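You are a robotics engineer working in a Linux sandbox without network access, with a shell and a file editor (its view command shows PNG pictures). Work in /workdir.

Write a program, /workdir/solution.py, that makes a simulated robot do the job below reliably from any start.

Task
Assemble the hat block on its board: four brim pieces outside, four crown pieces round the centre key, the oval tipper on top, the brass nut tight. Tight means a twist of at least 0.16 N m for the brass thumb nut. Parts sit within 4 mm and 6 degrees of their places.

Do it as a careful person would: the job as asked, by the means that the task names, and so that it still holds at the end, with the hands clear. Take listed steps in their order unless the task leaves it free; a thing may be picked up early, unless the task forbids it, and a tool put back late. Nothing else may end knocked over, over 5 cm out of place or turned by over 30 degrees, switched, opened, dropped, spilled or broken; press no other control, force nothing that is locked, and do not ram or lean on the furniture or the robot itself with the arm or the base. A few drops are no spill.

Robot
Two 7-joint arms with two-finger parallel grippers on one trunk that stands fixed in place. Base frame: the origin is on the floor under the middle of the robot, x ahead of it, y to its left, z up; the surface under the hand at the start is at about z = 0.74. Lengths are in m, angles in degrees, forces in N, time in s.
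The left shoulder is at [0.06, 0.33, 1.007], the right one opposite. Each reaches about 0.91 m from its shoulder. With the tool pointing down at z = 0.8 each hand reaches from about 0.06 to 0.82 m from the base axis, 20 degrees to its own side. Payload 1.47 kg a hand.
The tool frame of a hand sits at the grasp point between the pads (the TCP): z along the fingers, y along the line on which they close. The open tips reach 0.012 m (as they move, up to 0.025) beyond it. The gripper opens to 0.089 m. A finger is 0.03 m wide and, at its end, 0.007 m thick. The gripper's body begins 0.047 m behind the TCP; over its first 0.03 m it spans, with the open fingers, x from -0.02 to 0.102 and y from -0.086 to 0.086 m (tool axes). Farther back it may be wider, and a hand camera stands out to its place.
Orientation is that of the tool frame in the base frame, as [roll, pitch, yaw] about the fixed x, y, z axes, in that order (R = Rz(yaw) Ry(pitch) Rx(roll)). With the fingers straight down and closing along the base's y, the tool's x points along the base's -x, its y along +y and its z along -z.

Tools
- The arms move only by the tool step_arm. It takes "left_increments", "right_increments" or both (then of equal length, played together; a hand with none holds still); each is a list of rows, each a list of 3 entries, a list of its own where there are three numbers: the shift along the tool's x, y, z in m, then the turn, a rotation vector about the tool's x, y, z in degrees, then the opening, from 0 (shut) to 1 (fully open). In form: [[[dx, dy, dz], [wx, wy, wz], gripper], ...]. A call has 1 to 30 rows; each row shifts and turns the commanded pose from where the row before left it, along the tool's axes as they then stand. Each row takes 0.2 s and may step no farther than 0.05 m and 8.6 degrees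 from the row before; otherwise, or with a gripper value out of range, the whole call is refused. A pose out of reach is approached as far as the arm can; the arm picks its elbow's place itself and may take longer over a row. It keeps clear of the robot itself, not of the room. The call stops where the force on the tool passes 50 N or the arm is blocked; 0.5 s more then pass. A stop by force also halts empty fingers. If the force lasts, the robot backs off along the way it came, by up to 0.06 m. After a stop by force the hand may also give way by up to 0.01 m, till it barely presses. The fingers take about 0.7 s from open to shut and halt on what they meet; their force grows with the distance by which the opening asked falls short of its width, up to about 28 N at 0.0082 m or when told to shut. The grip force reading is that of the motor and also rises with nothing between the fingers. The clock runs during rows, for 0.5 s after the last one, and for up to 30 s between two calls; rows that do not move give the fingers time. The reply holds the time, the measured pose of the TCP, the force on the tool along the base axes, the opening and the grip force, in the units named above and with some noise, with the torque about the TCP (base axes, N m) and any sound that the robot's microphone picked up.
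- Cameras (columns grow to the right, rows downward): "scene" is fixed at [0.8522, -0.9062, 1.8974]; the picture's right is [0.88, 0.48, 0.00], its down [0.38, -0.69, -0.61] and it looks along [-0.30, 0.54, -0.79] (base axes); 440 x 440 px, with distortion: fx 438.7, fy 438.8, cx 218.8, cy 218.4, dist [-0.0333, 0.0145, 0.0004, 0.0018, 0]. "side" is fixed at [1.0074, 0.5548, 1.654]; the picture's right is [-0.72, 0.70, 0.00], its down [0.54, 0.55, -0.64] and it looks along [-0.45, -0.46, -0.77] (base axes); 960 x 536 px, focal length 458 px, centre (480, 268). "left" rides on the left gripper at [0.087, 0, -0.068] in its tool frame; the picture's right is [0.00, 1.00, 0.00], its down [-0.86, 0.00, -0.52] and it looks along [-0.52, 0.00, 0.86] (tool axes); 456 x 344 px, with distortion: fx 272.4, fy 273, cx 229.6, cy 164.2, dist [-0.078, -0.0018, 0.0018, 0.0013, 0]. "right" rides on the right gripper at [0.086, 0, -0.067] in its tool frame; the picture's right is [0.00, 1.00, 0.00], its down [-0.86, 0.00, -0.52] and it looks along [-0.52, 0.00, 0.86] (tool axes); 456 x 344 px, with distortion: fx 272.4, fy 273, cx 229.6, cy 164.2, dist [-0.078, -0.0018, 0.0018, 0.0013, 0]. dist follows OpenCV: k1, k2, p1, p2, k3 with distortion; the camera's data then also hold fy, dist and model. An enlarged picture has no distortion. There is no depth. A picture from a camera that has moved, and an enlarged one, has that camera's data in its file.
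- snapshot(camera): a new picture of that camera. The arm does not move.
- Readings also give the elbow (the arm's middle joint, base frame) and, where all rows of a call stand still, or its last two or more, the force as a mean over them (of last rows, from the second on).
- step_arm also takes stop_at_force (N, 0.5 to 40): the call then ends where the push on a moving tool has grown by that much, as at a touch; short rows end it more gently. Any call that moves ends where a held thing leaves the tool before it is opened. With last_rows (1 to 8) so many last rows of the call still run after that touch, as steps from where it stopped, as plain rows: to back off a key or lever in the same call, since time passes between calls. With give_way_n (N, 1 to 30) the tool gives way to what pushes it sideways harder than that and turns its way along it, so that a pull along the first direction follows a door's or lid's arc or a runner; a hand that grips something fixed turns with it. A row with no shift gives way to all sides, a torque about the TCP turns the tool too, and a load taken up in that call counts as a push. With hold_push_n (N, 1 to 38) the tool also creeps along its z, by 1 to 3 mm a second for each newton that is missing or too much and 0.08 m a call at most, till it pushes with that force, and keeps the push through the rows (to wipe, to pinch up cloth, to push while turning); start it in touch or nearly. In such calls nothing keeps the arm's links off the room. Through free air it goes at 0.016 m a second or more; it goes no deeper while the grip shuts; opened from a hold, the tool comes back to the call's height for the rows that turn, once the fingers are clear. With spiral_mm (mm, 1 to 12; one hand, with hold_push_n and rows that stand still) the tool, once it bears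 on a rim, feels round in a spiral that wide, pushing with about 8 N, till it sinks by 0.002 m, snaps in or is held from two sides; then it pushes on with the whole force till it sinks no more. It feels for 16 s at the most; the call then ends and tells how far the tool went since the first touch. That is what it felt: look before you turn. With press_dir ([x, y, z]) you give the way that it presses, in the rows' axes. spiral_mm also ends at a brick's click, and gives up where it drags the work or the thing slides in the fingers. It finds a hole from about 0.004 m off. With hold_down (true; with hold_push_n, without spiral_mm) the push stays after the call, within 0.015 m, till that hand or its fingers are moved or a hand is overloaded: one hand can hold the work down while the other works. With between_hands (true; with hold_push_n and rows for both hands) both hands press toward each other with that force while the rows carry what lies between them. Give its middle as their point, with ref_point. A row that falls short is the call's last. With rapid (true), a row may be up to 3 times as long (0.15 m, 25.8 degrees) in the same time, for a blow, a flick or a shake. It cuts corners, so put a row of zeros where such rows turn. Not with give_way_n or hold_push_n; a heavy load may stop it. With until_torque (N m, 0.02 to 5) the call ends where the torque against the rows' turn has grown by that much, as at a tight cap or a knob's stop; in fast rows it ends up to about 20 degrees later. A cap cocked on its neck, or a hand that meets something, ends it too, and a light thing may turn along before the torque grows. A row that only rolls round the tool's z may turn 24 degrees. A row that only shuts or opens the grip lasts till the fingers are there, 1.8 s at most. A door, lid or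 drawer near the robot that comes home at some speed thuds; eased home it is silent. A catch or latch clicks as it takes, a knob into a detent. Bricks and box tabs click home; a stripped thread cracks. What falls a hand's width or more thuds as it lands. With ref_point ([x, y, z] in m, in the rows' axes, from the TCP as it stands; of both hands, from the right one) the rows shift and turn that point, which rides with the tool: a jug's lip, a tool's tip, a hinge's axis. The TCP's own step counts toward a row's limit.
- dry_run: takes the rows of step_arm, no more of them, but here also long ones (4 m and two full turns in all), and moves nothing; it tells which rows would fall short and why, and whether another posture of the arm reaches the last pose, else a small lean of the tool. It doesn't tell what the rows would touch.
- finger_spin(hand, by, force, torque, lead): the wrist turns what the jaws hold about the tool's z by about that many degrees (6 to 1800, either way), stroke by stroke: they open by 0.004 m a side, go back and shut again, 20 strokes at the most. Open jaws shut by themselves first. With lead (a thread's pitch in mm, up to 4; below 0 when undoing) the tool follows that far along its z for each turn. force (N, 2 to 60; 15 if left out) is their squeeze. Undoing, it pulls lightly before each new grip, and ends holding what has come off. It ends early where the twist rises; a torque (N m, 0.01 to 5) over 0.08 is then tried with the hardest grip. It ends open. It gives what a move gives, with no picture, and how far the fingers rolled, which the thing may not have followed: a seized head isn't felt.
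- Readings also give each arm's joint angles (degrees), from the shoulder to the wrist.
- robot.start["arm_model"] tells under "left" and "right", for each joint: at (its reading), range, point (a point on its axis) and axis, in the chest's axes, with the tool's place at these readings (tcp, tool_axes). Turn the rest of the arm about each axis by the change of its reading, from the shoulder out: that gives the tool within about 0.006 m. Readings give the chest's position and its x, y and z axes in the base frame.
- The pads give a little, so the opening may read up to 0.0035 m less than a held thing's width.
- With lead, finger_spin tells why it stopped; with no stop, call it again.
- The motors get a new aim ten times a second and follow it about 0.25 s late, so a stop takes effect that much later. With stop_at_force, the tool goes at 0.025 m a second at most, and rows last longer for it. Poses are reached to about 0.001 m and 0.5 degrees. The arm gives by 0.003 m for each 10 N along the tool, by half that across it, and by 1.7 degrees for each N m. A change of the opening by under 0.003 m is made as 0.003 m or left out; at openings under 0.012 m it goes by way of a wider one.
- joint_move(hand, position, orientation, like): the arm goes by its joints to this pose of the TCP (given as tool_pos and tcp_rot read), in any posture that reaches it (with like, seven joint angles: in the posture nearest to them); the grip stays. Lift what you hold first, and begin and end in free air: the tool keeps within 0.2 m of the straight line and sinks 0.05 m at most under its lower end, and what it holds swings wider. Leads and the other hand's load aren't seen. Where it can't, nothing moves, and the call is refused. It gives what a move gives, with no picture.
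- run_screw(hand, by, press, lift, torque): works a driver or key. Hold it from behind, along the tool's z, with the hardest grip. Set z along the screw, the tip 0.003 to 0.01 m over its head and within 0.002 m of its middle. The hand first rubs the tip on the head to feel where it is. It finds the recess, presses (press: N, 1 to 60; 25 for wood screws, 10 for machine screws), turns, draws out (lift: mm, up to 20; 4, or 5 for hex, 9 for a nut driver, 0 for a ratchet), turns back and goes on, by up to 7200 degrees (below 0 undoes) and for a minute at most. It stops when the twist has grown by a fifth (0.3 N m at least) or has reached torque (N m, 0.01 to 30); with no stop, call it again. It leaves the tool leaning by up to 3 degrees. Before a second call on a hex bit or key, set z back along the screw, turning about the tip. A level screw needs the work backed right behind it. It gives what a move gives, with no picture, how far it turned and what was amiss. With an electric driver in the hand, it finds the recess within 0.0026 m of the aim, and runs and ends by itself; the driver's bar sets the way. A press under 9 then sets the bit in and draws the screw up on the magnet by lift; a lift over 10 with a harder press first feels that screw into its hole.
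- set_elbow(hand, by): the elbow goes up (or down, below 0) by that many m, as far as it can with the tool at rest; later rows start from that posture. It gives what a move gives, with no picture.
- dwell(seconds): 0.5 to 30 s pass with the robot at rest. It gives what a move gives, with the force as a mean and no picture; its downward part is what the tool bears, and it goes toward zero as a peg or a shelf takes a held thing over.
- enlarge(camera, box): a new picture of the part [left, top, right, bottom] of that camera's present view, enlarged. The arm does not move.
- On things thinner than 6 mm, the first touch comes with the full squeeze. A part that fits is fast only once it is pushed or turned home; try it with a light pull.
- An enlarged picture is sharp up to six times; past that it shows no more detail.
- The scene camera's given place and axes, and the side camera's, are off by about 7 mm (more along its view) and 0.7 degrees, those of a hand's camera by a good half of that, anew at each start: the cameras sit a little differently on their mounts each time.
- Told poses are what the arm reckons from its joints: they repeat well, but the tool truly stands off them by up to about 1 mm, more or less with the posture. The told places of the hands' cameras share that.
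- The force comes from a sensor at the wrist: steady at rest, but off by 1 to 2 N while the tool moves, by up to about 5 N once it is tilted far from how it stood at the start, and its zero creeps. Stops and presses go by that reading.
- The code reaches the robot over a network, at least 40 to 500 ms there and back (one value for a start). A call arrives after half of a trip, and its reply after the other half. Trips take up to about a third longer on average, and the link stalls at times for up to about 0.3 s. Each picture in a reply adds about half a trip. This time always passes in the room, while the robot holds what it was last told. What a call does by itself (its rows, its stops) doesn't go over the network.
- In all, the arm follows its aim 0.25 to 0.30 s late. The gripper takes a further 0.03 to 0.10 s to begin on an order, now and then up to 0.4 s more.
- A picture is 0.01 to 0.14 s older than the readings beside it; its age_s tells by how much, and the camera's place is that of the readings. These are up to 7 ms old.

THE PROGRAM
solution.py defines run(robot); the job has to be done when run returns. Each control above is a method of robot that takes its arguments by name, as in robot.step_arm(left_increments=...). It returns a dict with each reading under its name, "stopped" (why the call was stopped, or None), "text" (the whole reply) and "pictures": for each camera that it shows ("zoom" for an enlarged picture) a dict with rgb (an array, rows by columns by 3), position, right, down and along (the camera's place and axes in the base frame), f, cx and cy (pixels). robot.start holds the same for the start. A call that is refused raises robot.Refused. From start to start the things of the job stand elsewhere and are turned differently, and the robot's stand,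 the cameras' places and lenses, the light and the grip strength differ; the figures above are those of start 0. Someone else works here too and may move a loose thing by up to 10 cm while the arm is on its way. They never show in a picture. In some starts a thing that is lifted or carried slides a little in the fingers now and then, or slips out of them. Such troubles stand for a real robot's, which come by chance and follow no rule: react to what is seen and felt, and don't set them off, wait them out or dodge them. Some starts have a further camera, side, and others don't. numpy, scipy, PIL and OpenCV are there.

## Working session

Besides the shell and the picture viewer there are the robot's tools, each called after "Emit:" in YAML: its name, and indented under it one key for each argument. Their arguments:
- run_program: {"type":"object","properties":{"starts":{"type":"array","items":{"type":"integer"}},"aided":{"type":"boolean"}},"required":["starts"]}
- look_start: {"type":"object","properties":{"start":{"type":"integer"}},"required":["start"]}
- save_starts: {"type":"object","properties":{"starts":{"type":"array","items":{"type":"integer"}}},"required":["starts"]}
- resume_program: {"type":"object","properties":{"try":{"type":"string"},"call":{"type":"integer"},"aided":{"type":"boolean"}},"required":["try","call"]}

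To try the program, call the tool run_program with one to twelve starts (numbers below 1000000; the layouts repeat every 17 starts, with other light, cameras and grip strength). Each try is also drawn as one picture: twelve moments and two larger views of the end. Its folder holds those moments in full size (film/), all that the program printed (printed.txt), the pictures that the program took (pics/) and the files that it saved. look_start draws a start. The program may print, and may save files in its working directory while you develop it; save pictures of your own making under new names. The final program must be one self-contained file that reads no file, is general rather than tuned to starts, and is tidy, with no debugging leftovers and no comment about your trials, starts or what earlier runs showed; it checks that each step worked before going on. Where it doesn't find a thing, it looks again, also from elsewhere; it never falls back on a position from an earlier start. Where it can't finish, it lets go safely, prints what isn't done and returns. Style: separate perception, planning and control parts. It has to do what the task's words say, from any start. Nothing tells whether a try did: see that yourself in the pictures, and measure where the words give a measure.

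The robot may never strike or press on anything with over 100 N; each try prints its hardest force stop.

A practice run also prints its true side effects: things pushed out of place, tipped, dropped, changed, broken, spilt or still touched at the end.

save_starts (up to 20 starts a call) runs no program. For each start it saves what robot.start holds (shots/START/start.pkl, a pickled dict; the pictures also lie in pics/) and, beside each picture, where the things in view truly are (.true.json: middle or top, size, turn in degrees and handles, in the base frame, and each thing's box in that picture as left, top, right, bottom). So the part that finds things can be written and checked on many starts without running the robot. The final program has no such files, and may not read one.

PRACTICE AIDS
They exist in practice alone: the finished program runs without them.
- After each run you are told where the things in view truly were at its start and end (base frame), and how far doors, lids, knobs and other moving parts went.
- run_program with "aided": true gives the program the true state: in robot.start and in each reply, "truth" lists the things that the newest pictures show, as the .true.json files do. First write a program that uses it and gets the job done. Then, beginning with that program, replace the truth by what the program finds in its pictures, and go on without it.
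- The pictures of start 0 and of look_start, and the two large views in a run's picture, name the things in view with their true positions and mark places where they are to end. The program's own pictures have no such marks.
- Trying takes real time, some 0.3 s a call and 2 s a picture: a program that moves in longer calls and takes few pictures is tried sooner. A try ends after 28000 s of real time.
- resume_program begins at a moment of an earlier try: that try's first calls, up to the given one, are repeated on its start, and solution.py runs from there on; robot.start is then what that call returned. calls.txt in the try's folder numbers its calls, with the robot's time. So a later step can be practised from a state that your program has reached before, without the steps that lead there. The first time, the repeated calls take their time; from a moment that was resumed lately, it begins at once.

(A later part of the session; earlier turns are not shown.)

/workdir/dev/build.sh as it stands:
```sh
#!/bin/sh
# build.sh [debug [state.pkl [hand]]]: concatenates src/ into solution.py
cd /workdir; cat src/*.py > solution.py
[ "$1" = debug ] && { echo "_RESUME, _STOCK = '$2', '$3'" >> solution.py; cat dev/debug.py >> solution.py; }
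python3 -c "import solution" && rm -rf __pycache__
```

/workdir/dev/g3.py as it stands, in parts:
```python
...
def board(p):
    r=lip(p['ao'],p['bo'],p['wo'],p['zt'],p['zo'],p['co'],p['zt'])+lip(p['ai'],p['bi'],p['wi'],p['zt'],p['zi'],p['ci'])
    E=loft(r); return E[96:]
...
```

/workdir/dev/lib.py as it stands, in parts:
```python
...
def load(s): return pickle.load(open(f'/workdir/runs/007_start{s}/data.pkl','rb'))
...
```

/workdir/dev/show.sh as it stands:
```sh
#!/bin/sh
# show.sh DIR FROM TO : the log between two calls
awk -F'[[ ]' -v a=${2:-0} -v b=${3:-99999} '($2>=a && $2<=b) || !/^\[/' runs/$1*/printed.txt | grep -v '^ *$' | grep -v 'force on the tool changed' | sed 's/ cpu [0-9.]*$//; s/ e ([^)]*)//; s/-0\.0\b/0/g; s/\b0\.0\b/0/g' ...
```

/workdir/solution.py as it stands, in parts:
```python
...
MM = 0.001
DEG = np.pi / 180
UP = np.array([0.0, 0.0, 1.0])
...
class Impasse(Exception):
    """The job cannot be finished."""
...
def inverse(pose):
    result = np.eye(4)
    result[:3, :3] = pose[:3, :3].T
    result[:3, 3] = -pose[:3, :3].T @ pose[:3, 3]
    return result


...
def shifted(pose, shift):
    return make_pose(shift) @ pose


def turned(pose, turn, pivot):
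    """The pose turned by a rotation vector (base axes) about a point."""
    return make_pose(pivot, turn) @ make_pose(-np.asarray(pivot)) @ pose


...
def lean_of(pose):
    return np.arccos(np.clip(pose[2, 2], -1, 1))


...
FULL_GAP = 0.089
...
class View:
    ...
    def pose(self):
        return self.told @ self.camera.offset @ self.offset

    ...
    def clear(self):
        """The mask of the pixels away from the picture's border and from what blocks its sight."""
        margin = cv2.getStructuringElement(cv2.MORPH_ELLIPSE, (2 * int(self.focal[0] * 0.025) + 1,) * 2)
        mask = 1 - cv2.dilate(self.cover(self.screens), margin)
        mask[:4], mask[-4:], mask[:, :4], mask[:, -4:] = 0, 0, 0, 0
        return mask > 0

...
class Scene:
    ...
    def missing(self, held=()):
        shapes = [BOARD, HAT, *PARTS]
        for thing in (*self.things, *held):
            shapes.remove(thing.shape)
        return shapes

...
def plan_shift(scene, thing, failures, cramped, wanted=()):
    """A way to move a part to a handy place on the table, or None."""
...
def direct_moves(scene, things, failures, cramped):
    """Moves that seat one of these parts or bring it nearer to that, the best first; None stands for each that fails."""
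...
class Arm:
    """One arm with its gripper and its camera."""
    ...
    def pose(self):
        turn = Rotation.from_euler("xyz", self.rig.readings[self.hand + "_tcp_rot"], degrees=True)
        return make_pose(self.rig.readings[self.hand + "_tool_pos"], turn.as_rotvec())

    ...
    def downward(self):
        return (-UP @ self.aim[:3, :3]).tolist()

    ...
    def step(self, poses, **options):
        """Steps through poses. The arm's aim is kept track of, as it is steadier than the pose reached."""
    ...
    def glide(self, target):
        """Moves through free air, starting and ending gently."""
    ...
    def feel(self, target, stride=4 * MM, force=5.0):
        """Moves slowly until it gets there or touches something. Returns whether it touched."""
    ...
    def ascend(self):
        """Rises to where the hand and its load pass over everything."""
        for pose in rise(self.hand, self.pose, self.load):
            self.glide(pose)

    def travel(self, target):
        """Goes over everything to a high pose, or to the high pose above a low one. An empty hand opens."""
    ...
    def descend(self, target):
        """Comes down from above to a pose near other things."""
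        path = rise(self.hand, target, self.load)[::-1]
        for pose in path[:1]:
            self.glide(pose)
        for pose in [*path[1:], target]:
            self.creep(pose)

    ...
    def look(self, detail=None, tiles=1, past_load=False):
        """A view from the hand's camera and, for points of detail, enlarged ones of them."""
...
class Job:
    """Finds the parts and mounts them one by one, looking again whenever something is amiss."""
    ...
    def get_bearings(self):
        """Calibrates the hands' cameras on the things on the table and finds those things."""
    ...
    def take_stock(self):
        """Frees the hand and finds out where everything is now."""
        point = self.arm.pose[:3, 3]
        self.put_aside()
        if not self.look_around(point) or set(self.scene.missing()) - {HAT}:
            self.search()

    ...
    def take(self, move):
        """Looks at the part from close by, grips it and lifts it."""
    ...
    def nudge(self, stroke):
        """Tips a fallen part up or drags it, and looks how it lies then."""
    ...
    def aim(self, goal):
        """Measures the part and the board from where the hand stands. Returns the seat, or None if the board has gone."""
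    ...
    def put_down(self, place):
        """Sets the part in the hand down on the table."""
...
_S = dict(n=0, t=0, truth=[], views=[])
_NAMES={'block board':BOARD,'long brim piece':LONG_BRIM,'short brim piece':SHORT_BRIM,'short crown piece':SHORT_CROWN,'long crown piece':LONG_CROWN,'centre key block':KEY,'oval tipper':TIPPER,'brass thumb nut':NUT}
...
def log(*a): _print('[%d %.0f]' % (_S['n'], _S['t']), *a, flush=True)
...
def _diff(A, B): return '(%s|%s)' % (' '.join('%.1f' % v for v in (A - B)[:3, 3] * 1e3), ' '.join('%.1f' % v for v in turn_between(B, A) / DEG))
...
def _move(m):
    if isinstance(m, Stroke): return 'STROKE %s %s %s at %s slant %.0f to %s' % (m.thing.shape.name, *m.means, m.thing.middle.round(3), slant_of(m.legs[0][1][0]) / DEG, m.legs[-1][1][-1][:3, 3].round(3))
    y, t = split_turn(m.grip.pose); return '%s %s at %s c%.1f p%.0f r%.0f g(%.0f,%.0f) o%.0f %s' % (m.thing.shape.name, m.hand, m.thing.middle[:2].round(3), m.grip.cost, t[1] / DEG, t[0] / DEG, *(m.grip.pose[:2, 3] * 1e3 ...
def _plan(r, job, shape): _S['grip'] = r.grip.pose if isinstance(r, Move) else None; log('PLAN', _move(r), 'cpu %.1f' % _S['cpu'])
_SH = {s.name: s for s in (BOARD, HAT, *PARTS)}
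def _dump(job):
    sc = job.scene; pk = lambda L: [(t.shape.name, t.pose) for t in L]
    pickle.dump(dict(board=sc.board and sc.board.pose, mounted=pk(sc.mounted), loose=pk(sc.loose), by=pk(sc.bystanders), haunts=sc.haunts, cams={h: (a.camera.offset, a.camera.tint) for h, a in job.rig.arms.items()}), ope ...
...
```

View /workdir/runs/025_start5/film.png

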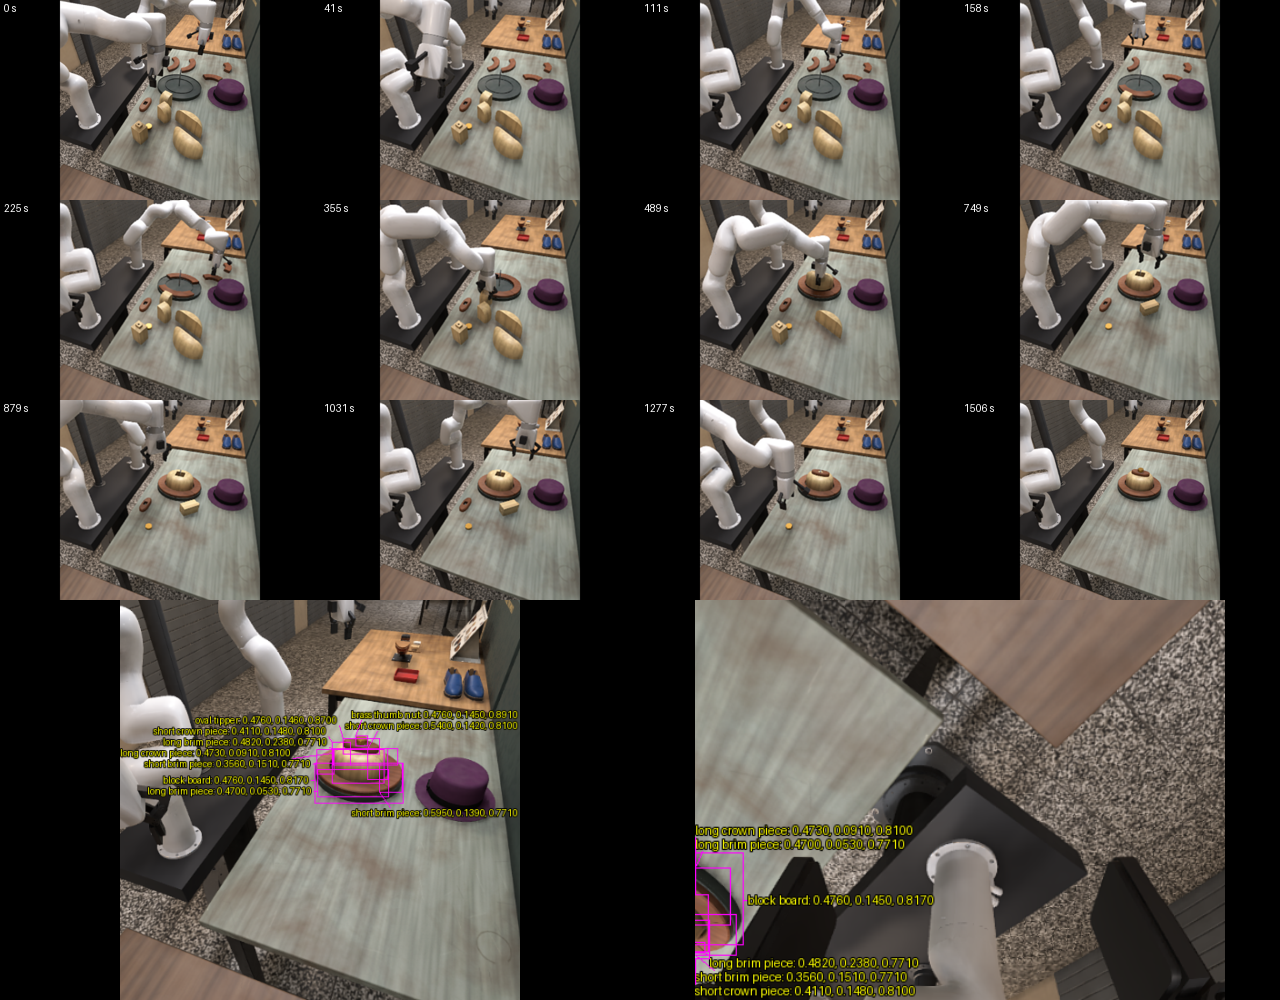

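```bash
cd /workdir && W=250 dev/show.sh 025_start5 400 416; ls runs/025_start5 | head -50; ls runs/025_start5/film; cat dev/x_tip.py | head -70
```

```text
[400 643]   asm True 0.90 [474.  146.6 740.4] -2.72 (0.4 0.4 0|0 0 0) (-0.3 0.1 0|0 0 0) (0.3 0.3 0|0 0 0.2)
[400 643] INSP 0.92 0.92 0.89 0.92 0.84 0.88 0.92 0.97 TRUE board [0.476, 0.145] -3.0 lbp(1.1 0.7 -0.8|0 t0) lbp(1.2 -0.3 -0.8|0 t0) sbp(0.6 0.2 -0.8|0 t0) sbp(1.6 0.3 -0.8|0 t0) scp(1.3 0.4 -0.3|0 t0) scp(0.3 0.4 -0.3|0 t0) lcp(0.1 0.8 -0.3|0 t0) lc
[400 643] PLAN STROKE centre key left tipping at [ 0.592 -0.059  0.77 ] slant 0 to [ 0.485 -0.158  0.799]
[405 653]   loose 0.92 [592.7 -59.3 769.7] -117.6
[406 654]   gap 20.0 -> 20.0 [ 0.7 -0.3  0.2]
[408 661]   feel  (0.4 -0.3 -0.4|0 0 0.1) [0.5 0.  0.4] 
[409 664]   feel TOUCH (0.5 -0.5 12.9|0 0 0.2) [ 0.3 -0.2  1.1] [39.5, 44.2, 3.4, 76.6, -2.7, 59.3, -94.0]
calls.txt
film
film.png
o405_loose.jpg
o440_loose.jpg
o475_loose.jpg
o510_loose.jpg
o545_loose.jpg
o580_loose.jpg
o615_loose.jpg
o641_loose.jpg
o646_loose.jpg
o654_held.jpg
o666_loose.jpg
o670_loose.jpg
o678_asm.jpg
o678_held.jpg
o682_asm.jpg
o682_held.jpg
o695_held.jpg
o710_loose.jpg
o715_loose.jpg
o722_asm.jpg
o722_held.jpg
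o725_asm.jpg
o725_held.jpg
o730_held.jpg
o744_loose.jpg
o749_loose.jpg
o780_loose.jpg
o785_loose.jpg
o793_asm.jpg
o793_held.jpg
o797_asm.jpg
o797_held.jpg
o801_held.jpg
o806_nut.jpg
o811_nut.jpg
o816_nut.jpg
o820_nut.jpg
pics
printed.txt
solution.py
state0400.pkl
state0435.pkl
state0470.pkl
state0505.pkl
state0540.pkl
state0575.pkl
state0610.pkl
00_0s.png
01_41s.png
02_111s.png
03_158s.png
04_225s.png
05_355s.png
06_489s.png
07_749s.png
08_879s.png
09_1031s.png
10_1277s.png
11_1506s.png

def _tr(shape): return [(t['centre'], t['yaw'], t.get('tilt'), t['foot_top_z']) for t in _S['truth'] if _NAMES.get(t['name']) is shape and t['centre'][2] < .805]
def _work(self):
    self.get_bearings()
    shape, near, PUSH = _X
    sc = self.scene
    sc.loose.remove(min((t for t in sc.loose if t.shape is shape), key=lambda t: np.linalg.norm(t.middle[:2] - near)))
    arm = self.arm
    def look(point):
        views = self.rig.tour(arm.hand, [viewpoint(arm.hand, (*point[:2], TABLE_Z + .03), .36, tw * DEG, p * DEG) for tw, p in ((-115, -5), (-30, -5), (0, 31), (40, -5), (115, -5))])
        thing, sure = find_tumbled(views, shape, sc.things)
        log('FOUND %.2f' % sure, thing.middle.round(3), thing.pose[2, :3].round(2), _tr(shape))
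        _save('t', views[:2], [thing], sc.things + [thing])
        return thing
    thing = look(np.array(near))
    away = unit(-thing.pose[:3, 2] * (1, 1, 0))
    base = thing.skin[abs(thing.shape.skin[:, 2]) < 1e-4]
    top = base[base[:, 2] > base[:, 2].max() - 1.5 * MM].mean(axis=0)
    pivot = np.r_[top[:2], base[:, 2].min()]
    height = top[2] - pivot[2]
    GAP = 0.02
    best = None
    for flip in (1, -1):
        tool = tool_pose((0, 0, 0), np.arctan2(*(flip * away)[1::-1]))
        edge = -away * 15.3 * MM - tip_reach(GAP) * UP
        tool = shifted(tool, top - 8 * MM * away - edge)
        if reach_to_spare(arm.hand, tool) > 0 and best is None: best = tool
    tool = best
    axis = np.cross(UP, away)
    def at(angle, start):
        c = start[:3, 3] + edge
        return shifted(start, apply(turned(np.eye(4), axis * angle * DEG, pivot), c) - c)
    arm.travel(tool); arm.set_gap(GAP)
    arm.descend(shifted(tool, 0.012 * UP))
    log('touch', arm.feel(shifted(tool, -0.008 * UP), 1.5 * MM, 3), _diff(arm.pose, tool))
    start = arm.aim
    for a0, a1 in ((0, 15), (15, 30), (30, 45), (45, 58), (58, 70)):
        off = (arm.aim - at(a0, start))[:3, 3]
        arm.step([shifted(at(a, start), off) for a in np.linspace(a0, a1, 8)[1:]], hold_push_n=PUSH if a1 < 50 else 3)
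        v = arm.look()
        log('arc', a1, _diff(arm.pose, at(a1, start)), arm.force, _tr(shape))
    arm.step([shifted(arm.aim, away * d * MM) for d in np.arange(2, 26, 2)])
    arm.look(); log('out', arm.force, _tr(shape))
    arm.ascend()
    look(thing.middle)
Job.work = _work
Job.finish = lambda self: None
```

```bash
cd /workdir && cat > dev/x_stroke.py <<'E'

def _tr(shape): return [(t['centre'], t['yaw'], t.get('tilt')) for t in _S['truth'] if _NAMES.get(t['name']) is shape and t.get('tilt')]
def _stroke(self, legs):
    start = legs[0][1][0]
    self.descend(shifted(start, 0.012 * UP))
    self.feel(shifted(start, -0.012 * UP), 1.5 * MM, 3)
    first = start
    for push, poses in legs:
        for k in range(0, len(poses), 4):
            part = poses[k:k + 4]
            sunk = (self.aim - start)[2, 3] * UP
            options = {"hold_push_n": push, "press_dir": self.downward()} if push else {"stop_at_force": 10}
            self.step([shifted(pose, sunk) for pose in part], **options)
            start = part[-1]
            self.robot.snapshot(camera='scene'); self.look()
            log('leg', push, 'plan', _diff(start, first), 'err', _diff(self.pose, start), self.force, _tr(_X))
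    self.ascend()
    raise Impasse('done')
Arm.stroke = _stroke
Job.finish = lambda self: None
E
dev/build.sh debug /workdir/runs/023_start5/state0378.pkl right; echo "_X = KEY" >> solution.py; cat dev/x_stroke.py >> solution.py
```

```text
(no output)
```

Emit:
resume_program:
  try: "023_start5"
  call: 392
  aided: true

```text
start 5: the program ran to its end; ended at 1382 s after 499 calls; force stops 0; side effects: hat key on the floor; picture: runs/026_start5/film.png
truly, at the start (base frame, m): block board middle [0.476, 0.145, 0.817], turned -3.0 degrees; long brim piece middle [0.358, 0.454, 0.751], turned -88.0 degrees; long brim piece middle [0.492, 0.469, 0.751], turned -102.0 degrees; short brim piece middle [0.695, 0.345, 0.751], turned 90.0 degrees; short brim piece middle [0.804, 0.545, 0.751], turned 5.0 degrees; short crown piece middle [0.44, -0.073, 0.79], turned -109.0 degrees; short crown piece middle [0.466, -0.169, 0.79], turned -29.0 degrees; long crown piece middle [0.619, -0.177, 0.79], turned -28.0 degrees; long crown piece middle [0.614, -0.333, 0.79], turned 151.0 degrees; centre key block middle [0.388, -0.342, 0.798], turned 158.0 degrees; oval tipper middle [0.316, -0.101, 0.75], turned -95.0 degrees; brass thumb nut middle [0.403, -0.263, 0.75], turned -170.0 degrees; blocked hat middle [0.81, 0.15, 0.792], turned -90.0 degrees
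truly, at the end (base frame, m): block board middle [0.476, 0.145, 0.817], turned -3.0 degrees; long brim piece middle [0.482, 0.238, 0.771], turned -3.0 degrees; long brim piece middle [0.47, 0.053, 0.771], turned 177.0 degrees; short brim piece middle [0.595, 0.139, 0.771], turned -3.0 degrees; short brim piece middle [0.356, 0.151, 0.771], turned 177.0 degrees; short crown piece middle [0.412, 0.149, 0.81], turned 177.0 degrees; short crown piece middle [0.54, 0.142, 0.81], turned -3.0 degrees; long crown piece middle [0.479, 0.2, 0.81], turned -3.0 degrees; long crown piece middle [0.473, 0.091, 0.81], turned 177.0 degrees; centre key block middle [0.626, 0.246, 0.03], turned -128.0 degrees; oval tipper middle [0.316, -0.101, 0.75], turned -95.0 degrees; brass thumb nut middle [0.403, -0.263, 0.75], turned -170.0 degrees
```

```bash
cd /workdir; W=230 dev/show.sh 026_start5 | grep -E "SAY|PLAN|FALLEN|TOUCH|WIGGLE|UPDATE|TRUTH|Traceback|sound|TROUBLE|END|stopped|leg|held" | head -70
```

```text
[379 619]   sound ['heard: thud, thud']
[380 622]   sound ['heard: thud']
[393 635] FALLEN centre key 0.49 (array([0.473, 0.147, 0.82 ]), array([0.01, 0.  , 1.  ]), '21') spots [] 2 TRUTH [([0.626, 0.246, 0.03], 90)]
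[393 635] UPDATE True 5 missing ['centre key']
[437 704] FALLEN centre key 0.62 (array([0.475, 0.147, 0.819]), array([-0.02,  0.  ,  1.  ]), '20') spots [] 2 TRUTH [([0.626, 0.246, 0.03], 90)]
[437 704] UPDATE True 14 missing []
[444 718] SAY Looking again, because the centre key is not seen in its seat.
[444 718]   TRUTH ckb[0.626, 0.246, 0.03] y-128.0 t90
[459 737] FALLEN centre key 0.53 (array([0.474, 0.147, 0.819]), array([0., 0., 1.]), '21') spots [] 2 TRUTH [([0.626, 0.246, 0.03], 90)]
[459 737] UPDATE True 5 missing ['centre key']
[503 803] FALLEN centre key 0.42 (array([0.474, 0.146, 0.819]), array([0.01, 0.02, 1.  ]), '19') spots [] 2 TRUTH [([0.626, 0.246, 0.03], 90)]
[503 803] UPDATE True 14 missing ['centre key']
[547 876] FALLEN centre key 0.50 (array([0.475, 0.146, 0.82 ]), array([ 0.01, -0.02,  1.  ]), '20') spots [] 2 TRUTH [([0.626, 0.246, 0.03], 90)]
[547 876] UPDATE True 14 missing ['centre key']
[591 952] FALLEN centre key 0.58 (array([0.474, 0.148, 0.822]), array([-0.02, -0.02,  1.  ]), '23') spots [] 2 TRUTH [([0.626, 0.246, 0.03], 90)]
[591 952] UPDATE True 14 missing []
[598 963] SAY Looking again, because the centre key is not seen in its seat.
[598 963]   TRUTH ckb[0.626, 0.246, 0.03] y-128.0 t90
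[613 981] FALLEN centre key 0.52 (array([0.474, 0.147, 0.819]), array([0.01, 0.  , 1.  ]), '20') spots [] 2 TRUTH [([0.626, 0.246, 0.03], 90)]
[613 981] UPDATE True 5 missing ['centre key']
[657 1050] FALLEN centre key 0.57 (array([0.475, 0.146, 0.819]), array([-0.  , -0.01,  1.  ]), '20') spots [] 2 TRUTH [([0.626, 0.246, 0.03], 90)]
[657 1050] UPDATE True 14 missing []
[664 1063] SAY Looking again, because the centre key is not seen in its seat.
[664 1063]   TRUTH ckb[0.626, 0.246, 0.03] y-128.0 t90
[679 1081] FALLEN centre key 0.52 (array([0.473, 0.147, 0.819]), array([0.01, 0.01, 1.  ]), '20') spots [] 2 TRUTH [([0.626, 0.246, 0.03], 90)]
[679 1081] UPDATE True 5 missing ['centre key']
[723 1153] FALLEN centre key 0.57 (array([0.476, 0.146, 0.82 ]), array([ 0.03, -0.02,  1.  ]), '20') spots [] 2 TRUTH [([0.626, 0.246, 0.03], 90)]
[723 1153] UPDATE True 14 missing []
[730 1166] SAY Looking again, because the centre key is not seen in its seat.
[730 1166]   TRUTH ckb[0.626, 0.246, 0.03] y-128.0 t90
[745 1184] FALLEN centre key 0.53 (array([0.474, 0.147, 0.819]), array([-0.  ,  0.01,  1.  ]), '20') spots [] 2 TRUTH [([0.626, 0.246, 0.03], 90)]
[745 1184] UPDATE True 5 missing ['centre key']
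[789 1250] FALLEN centre key 0.53 (array([0.475, 0.146, 0.819]), array([-0.02,  0.02,  1.  ]), '20') spots [] 2 TRUTH [([0.626, 0.246, 0.03], 90)]
[789 1250] UPDATE True 14 missing ['centre key']
[833 1319] FALLEN centre key 0.55 (array([0.475, 0.147, 0.82 ]), array([-0.02,  0.  ,  1.  ]), '21') spots [] 2 TRUTH [([0.626, 0.246, 0.03], 90)]
[833 1319] UPDATE True 14 missing ['centre key']
[877 1382] FALLEN centre key 0.54 (array([0.475, 0.147, 0.82 ]), array([-0.02,  0.01,  1.  ]), '20') spots [] 2 TRUTH [([0.626, 0.246, 0.03], 90)]
[877 1382] UPDATE True 14 missing ['centre key']
[877 1382] SAY Giving up, because the centre key was not found.
[877 1382]   TRUTH ckb[0.626, 0.246, 0.03] y-128.0 t90
[877 1382] END TRUE board [0.476, 0.145] -3.0 lbp(1.1 0.7 -0.8|0 t0) lbp(1.2 -0.3 -0.8|0 t0) sbp(0.6 0.2 -0.8|0 t0) sbp(1.6 0.3 -0.8|0 t0) scp(0.4 -0.6 -0.3|0 t0) scp(0.3 0.4 -0.3|0 t0) lcp(0.1 0.8 -0.3|0 t0) lcp(0.2 -0.2 -0.3|0 t
```

```bash
cd /workdir && W=230 dev/show.sh 025_start5 0 393 | head; echo; W=230 dev/show.sh 026_start5 0 393 | head; echo; W=230 dev/show.sh 023_start5 388 396 | head -20; sed -n '390,398p' runs/025_start5/calls.txt; sed -n '390,398p' runs/026_start5/calls.txt; ls runs/026_start5/film; ls runs/026_start5/pics | head -5;  ls runs/025_start5/pics | head -5
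```

```text
[393 632]   asm True 0.73 [473.8 147.3 740.3] -2.61 (0.3 0.5 0|0 0 0) (-0.3 0.1 0|0 0 0) (0.2 0.3 0|0 0 0.1)
[393 632] FALLEN centre key 0.88 (array([ 0.592, -0.059,  0.77 ]), array([ 1., -0.,  0.]), '-0') spots [[0.59, -0.06, 0.78], [0.9, -0.49, 0.76]] 2 TRUTH [([0.593, -0.061, 0.77], 90)]
[393 632] UPDATE True 5 missing []
[393 632] CAL (2.9 1.3 1.0|0.4 0.1 0.3) (-0.8 1.9 9.3|0.2 0.3 0.1)

[379 619]   sound ['heard: thud, thud']
[380 622]   sound ['heard: thud']
[393 635]   asm True 0.71 [473.5 147.4 740.1] -2.86 (0.3 0.4 0|0 0 0) (-0.3 0.2 0|0 0 0) (0.3 0.1 0|0 0 0.2)
[393 635] FALLEN centre key 0.49 (array([0.473, 0.147, 0.82 ]), array([0.01, 0.  , 1.  ]), '21') spots [] 2 TRUTH [([0.626, 0.246, 0.03], 90)]
[393 635] UPDATE True 5 missing ['centre key']

[388 606]   feel  (0.8 -0.3 0|0 0.3 0.4) [ 0.3  0.2 -0.3] 
[389 607]   gap 0 -> 22.0 [ 0.7 -0.2 -0.3]
[392 615]   stopped step_arm stopped in row 18 (right hand): the held thing left the tool; the commanded pose is now the measured one
[392 615]   sound ['heard: thud']
[392 615] SAY Looking again, because the part left the fingers.
[392 615]   TRUTH ckb[0.574, -0.034, 0.781] y137.0 t89
390 608.2 s step_arm
391 610.6 s step_arm
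392 614.6 s step_arm
393 616.9 s step_arm
394 618.7 s joint_move
395 618.9 s snapshot
396 620.0 s step_arm
397 622.1 s joint_move
398 622.2 s snapshot
390 608.2 s step_arm
391 610.6 s step_arm
392 616.8 s step_arm
393 619.3 s step_arm
394 621.7 s joint_move
395 621.9 s snapshot
396 623.7 s step_arm
397 625.9 s joint_move
398 626.0 s snapshot
00_611s.png
01_645s.png
02_715s.png
03_755s.png
04_839s.png
05_890s.png
06_990s.png
07_1043s.png
08_1163s.png
09_1224s.png
10_1357s.png
11_1382s.png
441_right.json
441_right.png
444_right.json
444_right.png
447_right.json
440_right.json
440_right.png
443_right.json
443_right.png
446_right.json
```

View /workdir/runs/026_start5/film.png

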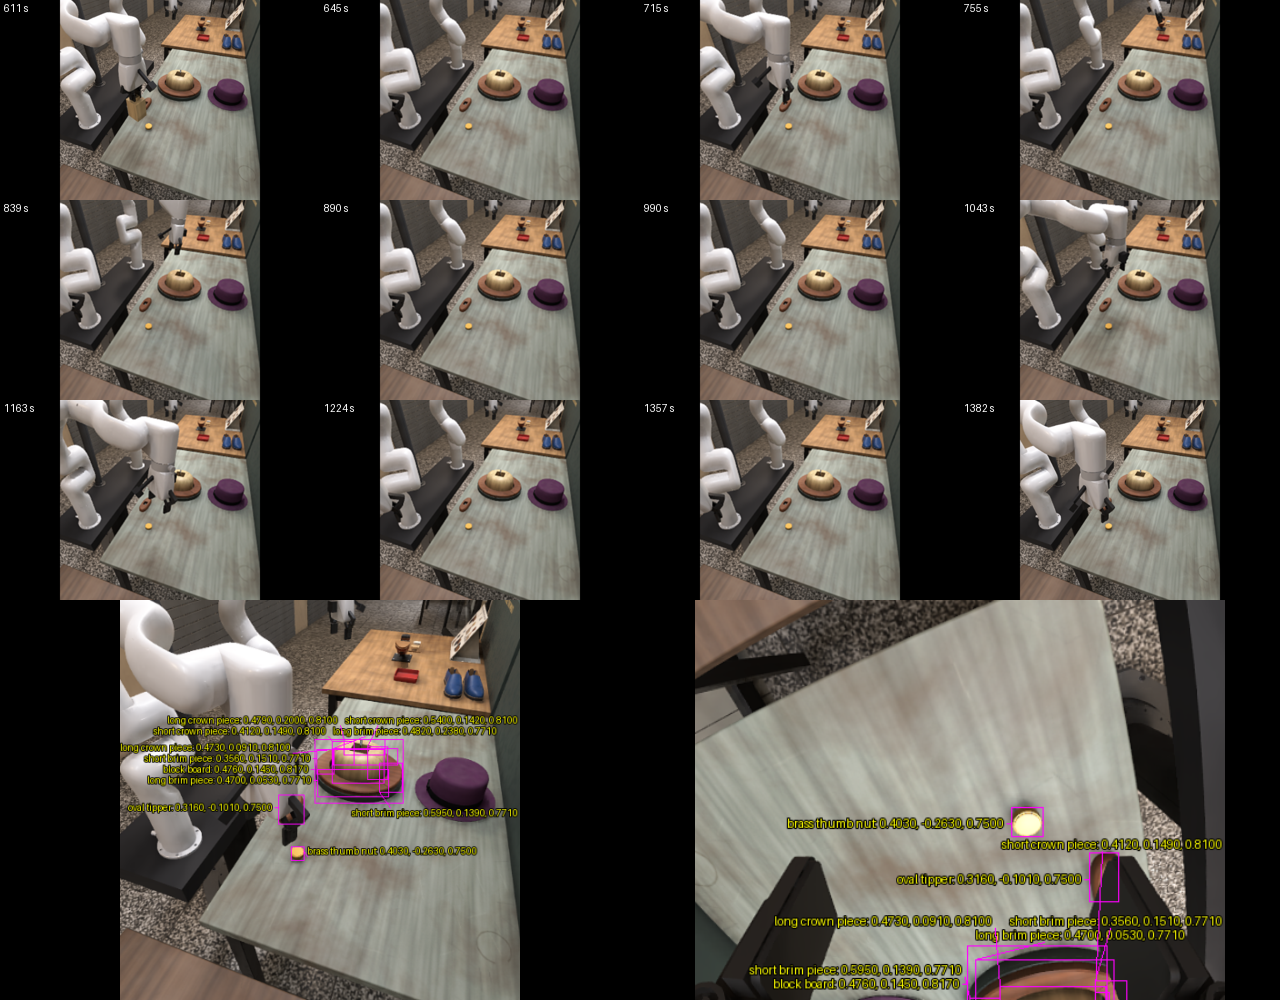

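```bash
cd /workdir && cat > dev/x_drop.py <<'E'

def _tr(shape): return [(t['centre'], t['yaw'], t.get('tilt')) for t in _S['truth'] if _NAMES.get(t['name']) is shape and t.get('tilt')]
def _stroke(self, legs):
    start = legs[0][1][0]
    self.descend(shifted(start, 0.012 * UP))
    self.feel(shifted(start, -0.012 * UP), 1.5 * MM, 3)
    first = start
    for push, poses in legs:
        for k in range(0, len(poses), 4):
            part = poses[k:k + 4]
            sunk = (self.aim - start)[2, 3] * UP
            options = {"hold_push_n": push, "press_dir": self.downward()} if push else {"stop_at_force": 10}
            self.step([shifted(pose, sunk) for pose in part], **options)
            start = part[-1]
            self.look()
            log('leg', push, 'plan', _diff(start, first), 'err', _diff(self.pose, start), self.force, _tr(_S['shape']))
if _FINE: Arm.stroke = _stroke
def _work(self):
    self.get_bearings()
    sc = self.scene
    rnd = np.random.default_rng(int(sc.board.pose[0, 3] * 1e6) % 1000)
    for shape in _X:
        _S['shape'] = shape
        try:
            move = next(filter(None, (plan_shift(sc, t, Counter(), False) for t in sc.loose if t.shape is shape and t.standing)), None)
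            if not move: log('DROP no move', shape.name); continue
            arm = self.arm = self.rig.arms[move.hand]; _S['grip'] = move.grip.pose
            self.take(move)
            goal = move.goal @ inverse(arm.load.pose)
            arm.travel(goal)
            a = rnd.uniform(0, 2 * np.pi)
            if _TILT:
                arm.glide(shifted(arm.aim, -0.1 * UP))
                arm.glide(turned(arm.aim, np.array([np.cos(a), np.sin(a), 0]) * _TILT * DEG, arm.aim[:3, 3]))
            arm.load = None; arm.opening = min(1, (arm.gap + 0.02) / FULL_GAP)
            arm.step([shifted(arm.aim, np.array([np.cos(a), np.sin(a), 0]) * 0.015 * k * (not _TILT)) for k in (1, 2, 3)])
            arm.step([arm.aim] * 3)
        except Trouble as t: log('DROP trouble', t)
        self.failures.clear(); troubled = True
        for k in range(7):
            try:
                if troubled: self.take_stock()
                troubled = False
                down = [t for t in sc.loose if not t.standing]
                log('DROP', shape.name, k, 'down', [(t.shape.name, '%.0f' % (lean_of(t.pose) / DEG)) for t in down], 'missing', [s.name for s in sc.missing()], 'TRUTH', _tr(shape))
                if not down: break
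                t0 = time.process_time()
                move = next(filter(None, itertools.chain(*(direct_moves(sc, down[:1], self.failures, c) for c in (False, True)))), None)
                if not move: log('DROP no way'); sc.loose = [t for t in sc.loose if t.standing]; raise Impasse('no way')
                log('PLAN', _move(move), 'cpu %.1f' % (time.process_time() - t0)); _dump(self)
                self.arm = self.rig.arms[move.hand]; self.failures[move.means] += 1
                if isinstance(move, Stroke): self.nudge(move)
                else:
                    _S['grip'] = move.grip.pose; self.take(move); self.put_down(move.goal); troubled = True
            except Trouble as t: troubled = True; log('DROP trouble', t)
Job.work = _work
Job.finish = lambda self: None
E
dev/build.sh debug; echo "_X, _TILT, _FINE = [KEY, SHORT_CROWN], 35, True" >> solution.py; cat dev/x_drop.py >> solution.py; python3 -c "import solution"; rm -rf __pycache__
```

```text
(no output)
```

Emit:
run_program:
  starts: [5,13]
  aided: true

```text
start 5: the program ran to its end; ended at 1209 s after 773 calls; force stops 0; side effects: none; picture: runs/027_start5/film.png
truly, at the start (base frame, m): block board middle [0.476, 0.145, 0.817], turned -3.0 degrees; long brim piece middle [0.358, 0.454, 0.751], turned -88.0 degrees; long brim piece middle [0.492, 0.469, 0.751], turned -102.0 degrees; short brim piece middle [0.695, 0.345, 0.751], turned 90.0 degrees; short brim piece middle [0.804, 0.545, 0.751], turned 5.0 degrees; short crown piece middle [0.44, -0.073, 0.79], turned -109.0 degrees; short crown piece middle [0.466, -0.169, 0.79], turned -29.0 degrees; long crown piece middle [0.619, -0.177, 0.79], turned -28.0 degrees; long crown piece middle [0.614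, -0.333, 0.79], turned 151.0 degrees; centre key block middle [0.388, -0.342, 0.798], turned 158.0 degrees; oval tipper middle [0.316, -0.101, 0.75], turned -95.0 degrees; brass thumb nut middle [0.403, -0.263, 0.75], turned -170.0 degrees; blocked hat middle [0.81, 0.15, 0.792], turned -90.0 degrees
truly, at the end (base frame, m): block board middle [0.476, 0.145, 0.817], turned -3.0 degrees; long brim piece middle [0.358, 0.454, 0.751], turned -88.0 degrees; long brim piece middle [0.492, 0.469, 0.751], turned -102.0 degrees; short brim piece middle [0.695, 0.345, 0.751], turned 90.0 degrees; short brim piece middle [0.804, 0.545, 0.751], turned 5.0 degrees; short crown piece middle [0.467, -0.058, 0.79], turned -116.0 degrees; short crown piece middle [0.583, -0.067, 0.77], turned 79.0 degrees; long crown piece middle [0.619, -0.177, 0.79], turned -28.0 degrees; long crown piece middle [0.614, -0.333, 0.79], turned 151.0 degrees; centre key block middle [0.371, -0.121, 0.798], turned 124.0 degrees; oval tipper middle [0.293, -0.098, 0.75], turned -97.0 degrees; brass thumb nut middle [0.403, -0.263, 0.75], turned -170.0 degrees; blocked hat middle [0.81, 0.15, 0.792], turned -90.0 degrees

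start 13: the program ran to its end; ended at 1103 s after 662 calls; force stops 0; side effects: none; picture: runs/027_start13/film.png
truly, at the start (base frame, m): block board middle [0.45, -0.02, 0.817], turned -90.0 degrees; long brim piece middle [0.336, 0.331, 0.751], turned -102.0 degrees; long brim piece middle [0.524, 0.321, 0.751], turned -112.0 degrees; short brim piece middle [0.837, 0.275, 0.751], turned 92.0 degrees; short brim piece middle [0.612, 0.534, 0.751], turned -92.0 degrees; short crown piece middle [0.531, -0.327, 0.79], turned 151.0 degrees; short crown piece middle [0.362, -0.373, 0.79], turned 179.0 degrees; long crown piece middle [0.665, -0.231, 0.79], turned -177.0 degrees; long crown piece middle [0.746, -0.374, 0.79], turned -54.0 degrees; centre key block middle [0.558, -0.54, 0.798], turned -49.0 degrees; oval tipper middle [0.325, -0.261, 0.75], turned -56.0 degrees; brass thumb nut middle [0.29, -0.489, 0.75], turned 0.0 degrees
truly, at the end (base frame, m): block board middle [0.45, -0.019, 0.817], turned -90.0 degrees; long brim piece middle [0.336, 0.331, 0.751], turned -102.0 degrees; long brim piece middle [0.524, 0.321, 0.751], turned -112.0 degrees; short brim piece middle [0.837, 0.275, 0.751], turned 92.0 degrees; short brim piece middle [0.612, 0.534, 0.751], turned -92.0 degrees; short crown piece middle [0.543, -0.33, 0.79], turned 142.0 degrees; short crown piece middle [0.473, -0.28, 0.79], turned -147.0 degrees; long crown piece middle [0.665, -0.231, 0.79], turned -177.0 degrees; long crown piece middle [0.746, -0.374, 0.79], turned -54.0 degrees; centre key block middle [0.31, -0.389, 0.798], turned -14.0 degrees; oval tipper middle [0.325, -0.261, 0.75], turned -56.0 degrees; brass thumb nut middle [0.29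, -0.489, 0.75], turned 0.0 degrees
```

```bash
cd /workdir; W=200 dev/show.sh 027_start5 | grep -E "SAY|PLAN|FALLEN|DROP|Traceback|sound|stopped" | head -60; W=200 dev/show.sh 027_start5 | grep -E "leg" | head -12
```

```text
[61 116]   sound ['heard: thud']
[77 134] FALLEN centre key 0.89 (array([ 0.539, -0.095,  0.77 ]), array([ 1., -0.,  0.]), '-0') spots [[0.53, -0.1, 0.78]] 0 TRUTH [([0.541, -0.097, 0.77], 90)]
[77 134] DROP centre key 0 down [('centre key', '90')] missing [] TRUTH [([0.541, -0.097, 0.77], 11.0, 90)]
[77 134] PLAN STROKE centre key right dragging at [ 0.539 -0.095  0.77 ] slant 0 to [ 0.664 -0.022  0.825]
[121 193] FALLEN centre key 0.92 (array([ 0.663, -0.023,  0.77 ]), array([ 1., -0.,  0.]), '-0') spots [[0.66, -0.02, 0.78]] 0 TRUTH [([0.665, -0.026, 0.77], 90)]
[128 204] DROP centre key 1 down [('centre key', '90')] missing [] TRUTH [([0.665, -0.026, 0.77], 11.0, 90)]
[128 204] PLAN STROKE centre key left tipping at [ 0.663 -0.023  0.77 ] slant 0 to [ 0.52  -0.052  0.799]
[173 256] FALLEN centre key 0.89 (array([ 0.662, -0.024,  0.77 ]), array([ 1., -0.,  0.]), '0') spots [[0.66, -0.02, 0.78]] 0 TRUTH [([0.663, -0.025, 0.77], 90)]
[180 266] DROP centre key 2 down [('centre key', '90')] missing [] TRUTH [([0.663, -0.025, 0.77], 10.0, 90)]
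[180 266] PLAN STROKE centre key right tipping at [ 0.662 -0.024  0.77 ] slant 0 to [ 0.519 -0.05   0.8  ]
[225 320] FALLEN centre key 0.91 (array([ 0.664, -0.023,  0.77 ]), array([ 1., -0.,  0.]), '-0') spots [[0.66, -0.02, 0.78], [0.9, -0.48, 0.76]] 0 TRUTH [([0.666, -0.026, 0.77], 90)]
[232 330] DROP centre key 3 down [('centre key', '90')] missing [] TRUTH [([0.666, -0.026, 0.77], 10.0, 90)]
[232 330] PLAN STROKE centre key left tipping at [ 0.664 -0.023  0.77 ] slant 0 to [ 0.521 -0.049  0.799]
[277 382] FALLEN centre key 0.90 (array([ 0.663, -0.023,  0.77 ]), array([1., 0., 0.]), '0') spots [[0.66, -0.02, 0.78]] 0 TRUTH [([0.665, -0.025, 0.77], 90)]
[284 392] DROP centre key 4 down [('centre key', '90')] missing [] TRUTH [([0.665, -0.025, 0.77], 8.0, 90)]
[284 392] PLAN STROKE centre key right tipping at [ 0.663 -0.023  0.77 ] slant 0 to [ 0.519 -0.046  0.8  ]
[329 447] FALLEN centre key 0.92 (array([ 0.664, -0.023,  0.77 ]), array([ 1., -0.,  0.]), '-0') spots [[0.66, -0.02, 0.78]] 0 TRUTH [([0.665, -0.026, 0.77], 90)]
[336 456] DROP centre key 5 down [('centre key', '90')] missing [] TRUTH [([0.665, -0.026, 0.77], 8.0, 90)]
[336 456] PLAN STROKE centre key left tipping at [ 0.664 -0.023  0.77 ] slant 0 to [ 0.519 -0.046  0.799]
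[381 510] FALLEN centre key 0.92 (array([ 0.663, -0.023,  0.77 ]), array([ 1., -0.,  0.]), '0') spots [[0.66, -0.02, 0.78]] 0 TRUTH [([0.665, -0.025, 0.77], 90)]
[388 519] DROP centre key 6 down [('centre key', '90')] missing [] TRUTH [([0.665, -0.025, 0.77], 8.0, 90)]
[388 519] PLAN STROKE centre key right tipping at [ 0.663 -0.023  0.77 ] slant 0 to [ 0.519 -0.043  0.8  ]
[433 574] FALLEN centre key 0.91 (array([ 0.658, -0.024,  0.77 ]), array([ 1., -0.,  0.]), '-0') spots [[0.65, -0.02, 0.78], [0.9, -0.49, 0.76]] 0 TRUTH [([0.66, -0.027, 0.77], 90)]
[474 634] FALLEN short crown piece 0.89 (array([ 0.356, -0.086,  0.77 ]), array([-0.98, -0.15, -0.12]), '-3') spots [[0.36, -0.09, 0.78]] 0 TRUTH [([0.467, -0.058, 0.79], 0), ([0.358, -0.088, 0.77], 9
[474 634] FALLEN tipper 0.29 (array([ 0.434, -0.444,  0.899]), array([0.08, 0.98, 0.16]), '131') spots [[0.27, -0.56, 0.79], [0.7, -0.53, 0.78], [0.45, -0.51, 0.82]] 0 TRUTH [([0.293, -0.098, 0.75], 0
[518 711] DROP short crown piece 0 down [('centre key', '90'), ('short crown piece', '97')] missing [] TRUTH [([0.358, -0.088, 0.77], -49.0, 97)]
[518 711] PLAN centre key right at [ 0.659 -0.024] c0.2 p90 r-0 g(0,0) o76 FETCH[ 0.66 -0.08] lean 90->90
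[558 788] DROP short crown piece 1 down [('short crown piece', '97'), ('centre key', '90')] missing [] TRUTH [([0.358, -0.088, 0.77], -49.0, 97)]
[558 788] PLAN short crown piece right at [ 0.356 -0.086] c1.3 p90 r-0 g(-20,0) o77 FETCH[ 0.74 -0.17] lean 97->90
[597 856] FALLEN short crown piece 0.88 (array([ 0.722, -0.119,  0.77 ]), array([-0.98, -0.14, -0.11]), '-3') spots [[0.72, -0.12, 0.79]] 0 TRUTH [([0.467, -0.058, 0.79], 0), ([0.724, -0.122, 0.77], 9
[597 856] DROP short crown piece 2 down [('centre key', '90'), ('short crown piece', '97')] missing [] TRUTH [([0.724, -0.122, 0.77], -20.0, 97)]
[597 856] PLAN centre key right at [ 0.609 -0.06 ] c1.9 p-45 r-0 g(14,0) o76 FETCH[ 0.37 -0.12] lean 90->0
[637 937] DROP short crown piece 3 down [('short crown piece', '97')] missing [] TRUTH [([0.724, -0.122, 0.77], -20.0, 97)]
[637 937] PLAN short crown piece right at [ 0.723 -0.119] c0.0 p90 r-0 g(0,0) o77 FETCH[ 0.59 -0.08] lean 97->90
[675 1005] FALLEN short crown piece 0.90 (array([ 0.64 , -0.054,  0.77 ]), array([-0.98, -0.15, -0.12]), '-2') spots [[0.64, -0.05, 0.78]] 0 TRUTH [([0.467, -0.058, 0.79], 0), ([0.642, -0.056, 0.77], 
[675 1005] DROP short crown piece 4 down [('short crown piece', '97')] missing [] TRUTH [([0.642, -0.056, 0.77], -103.0, 97)]
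[675 1005] PLAN short crown piece right at [ 0.64  -0.054] c0.0 p90 r-0 g(0,0) o77 FETCH[ 0.59 -0.08] lean 97->90
[713 1076] FALLEN short crown piece 0.90 (array([ 0.64 , -0.053,  0.77 ]), array([-0.98, -0.15, -0.12]), '-2') spots [[0.64, -0.05, 0.78]] 0 TRUTH [([0.467, -0.058, 0.79], 0), ([0.641, -0.056, 0.77], 
[713 1076] DROP short crown piece 5 down [('short crown piece', '97')] missing [] TRUTH [([0.641, -0.056, 0.77], -103.0, 97)]
[713 1076] PLAN short crown piece right at [ 0.64  -0.053] c0.0 p105 r-0 g(0,0) o77 FETCH[ 0.63 -0.08] lean 97->90
[751 1154] FALLEN short crown piece 0.87 (array([ 0.575, -0.063,  0.77 ]), array([-0.98, -0.15, -0.12]), '-2') spots [[0.57, -0.07, 0.78]] 0 TRUTH [([0.467, -0.058, 0.79], 0), ([0.576, -0.066, 0.77], 
[751 1154] DROP short crown piece 6 down [('short crown piece', '97')] missing [] TRUTH [([0.576, -0.066, 0.77], 29.0, 97)]
[751 1154] PLAN short crown piece right at [ 0.575 -0.063] c0.0 p-90 r-0 g(0,0) o67 FETCH[ 0.62 -0.04] lean 97->90
[87 161] leg 8 plan (10.4 6.0 0|0 0 0) err (0.6 -0.4 0.8|0.1 0 -0.1) [-3.2 -2.8  9.1] [([0.551, -0.092, 0.77], 34.0, 90)]
[89 163] leg 8 plan (24.2 14.0 0|0 0 0) err (0.5 0.6 1.1|0.2 -0.1 0) [-1.4 -1.5  7.9] [([0.565, -0.083, 0.77], -37.0, 90)]
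[91 164] leg 8 plan (38.1 22.0 0|0 0 0) err (-0.4 0.1 1.1|0.2 -0.1 0) [-2.3 -1.4  8.5] [([0.578, -0.075, 0.77], -19.0, 90)]
[93 166] leg 8 plan (52.0 30.0 0|0 0 0) err (-0.2 -0.3 1.1|0.2 -0.1 0) [-2.4 -1.8  9.3] [([0.592, -0.068, 0.77], -9.0, 90)]
[95 167] leg 8 plan (65.8 38.0 0|0 0 0) err (0 -0.5 1.0|0.2 -0.1 -0.1) [-1.4 -1.1  8.2] [([0.606, -0.06, 0.77], -26.0, 90)]
[97 169] leg 8 plan (79.7 46.0 0|0 0 0) err (0.6 0.2 1.1|0.2 -0.2 -0.1) [-0.8 -0.8  7.7] [([0.621, -0.051, 0.77], -51.0, 90)]
[99 170] leg 8 plan (83.1 48.0 0|0 0 0) err (-0.3 -0.4 1.0|0.1 0 -0.1) [-3.7 -2.3  9. ] [([0.623, -0.05, 0.77], 34.0, 90)]
[101 171] leg 8 plan (97.0 56.0 0|0 0 0) err (0.1 -0.1 0.8|0.2 -0.2 -0.1) [-1.2 -1.1  7.8] [([0.638, -0.042, 0.77], -39.0, 90)]
[103 173] leg 8 plan (110.8 64.0 0|0 0 0) err (-0.4 -0.3 1.0|0.1 0 0) [-3.6 -2.2  8.6] [([0.65, -0.034, 0.77], 19.0, 90)]
[105 174] leg 8 plan (124.7 72.0 0|0 0 0) err (0 0.1 1.2|0.2 -0.1 0) [-2.7 -1.6  8. ] [([0.665, -0.026, 0.77], 10.0, 90)]
[139 226] leg 8 plan (-8.0 -1.5 0.5|0 0 0) err (2.7 0.2 0.1|-0.1 -0.6 0.3) [1.9 0.  7.5] [([0.662, -0.026, 0.775], -169.0, 85)]
[141 227] leg 8 plan (-18.7 -3.6 -0.5|0 0 0) err (0.1 -0.3 0.1|0 -0.5 0.3) [0.  0.2 7.8] [([0.652, -0.028, 0.787], -169.0, 72)]
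```

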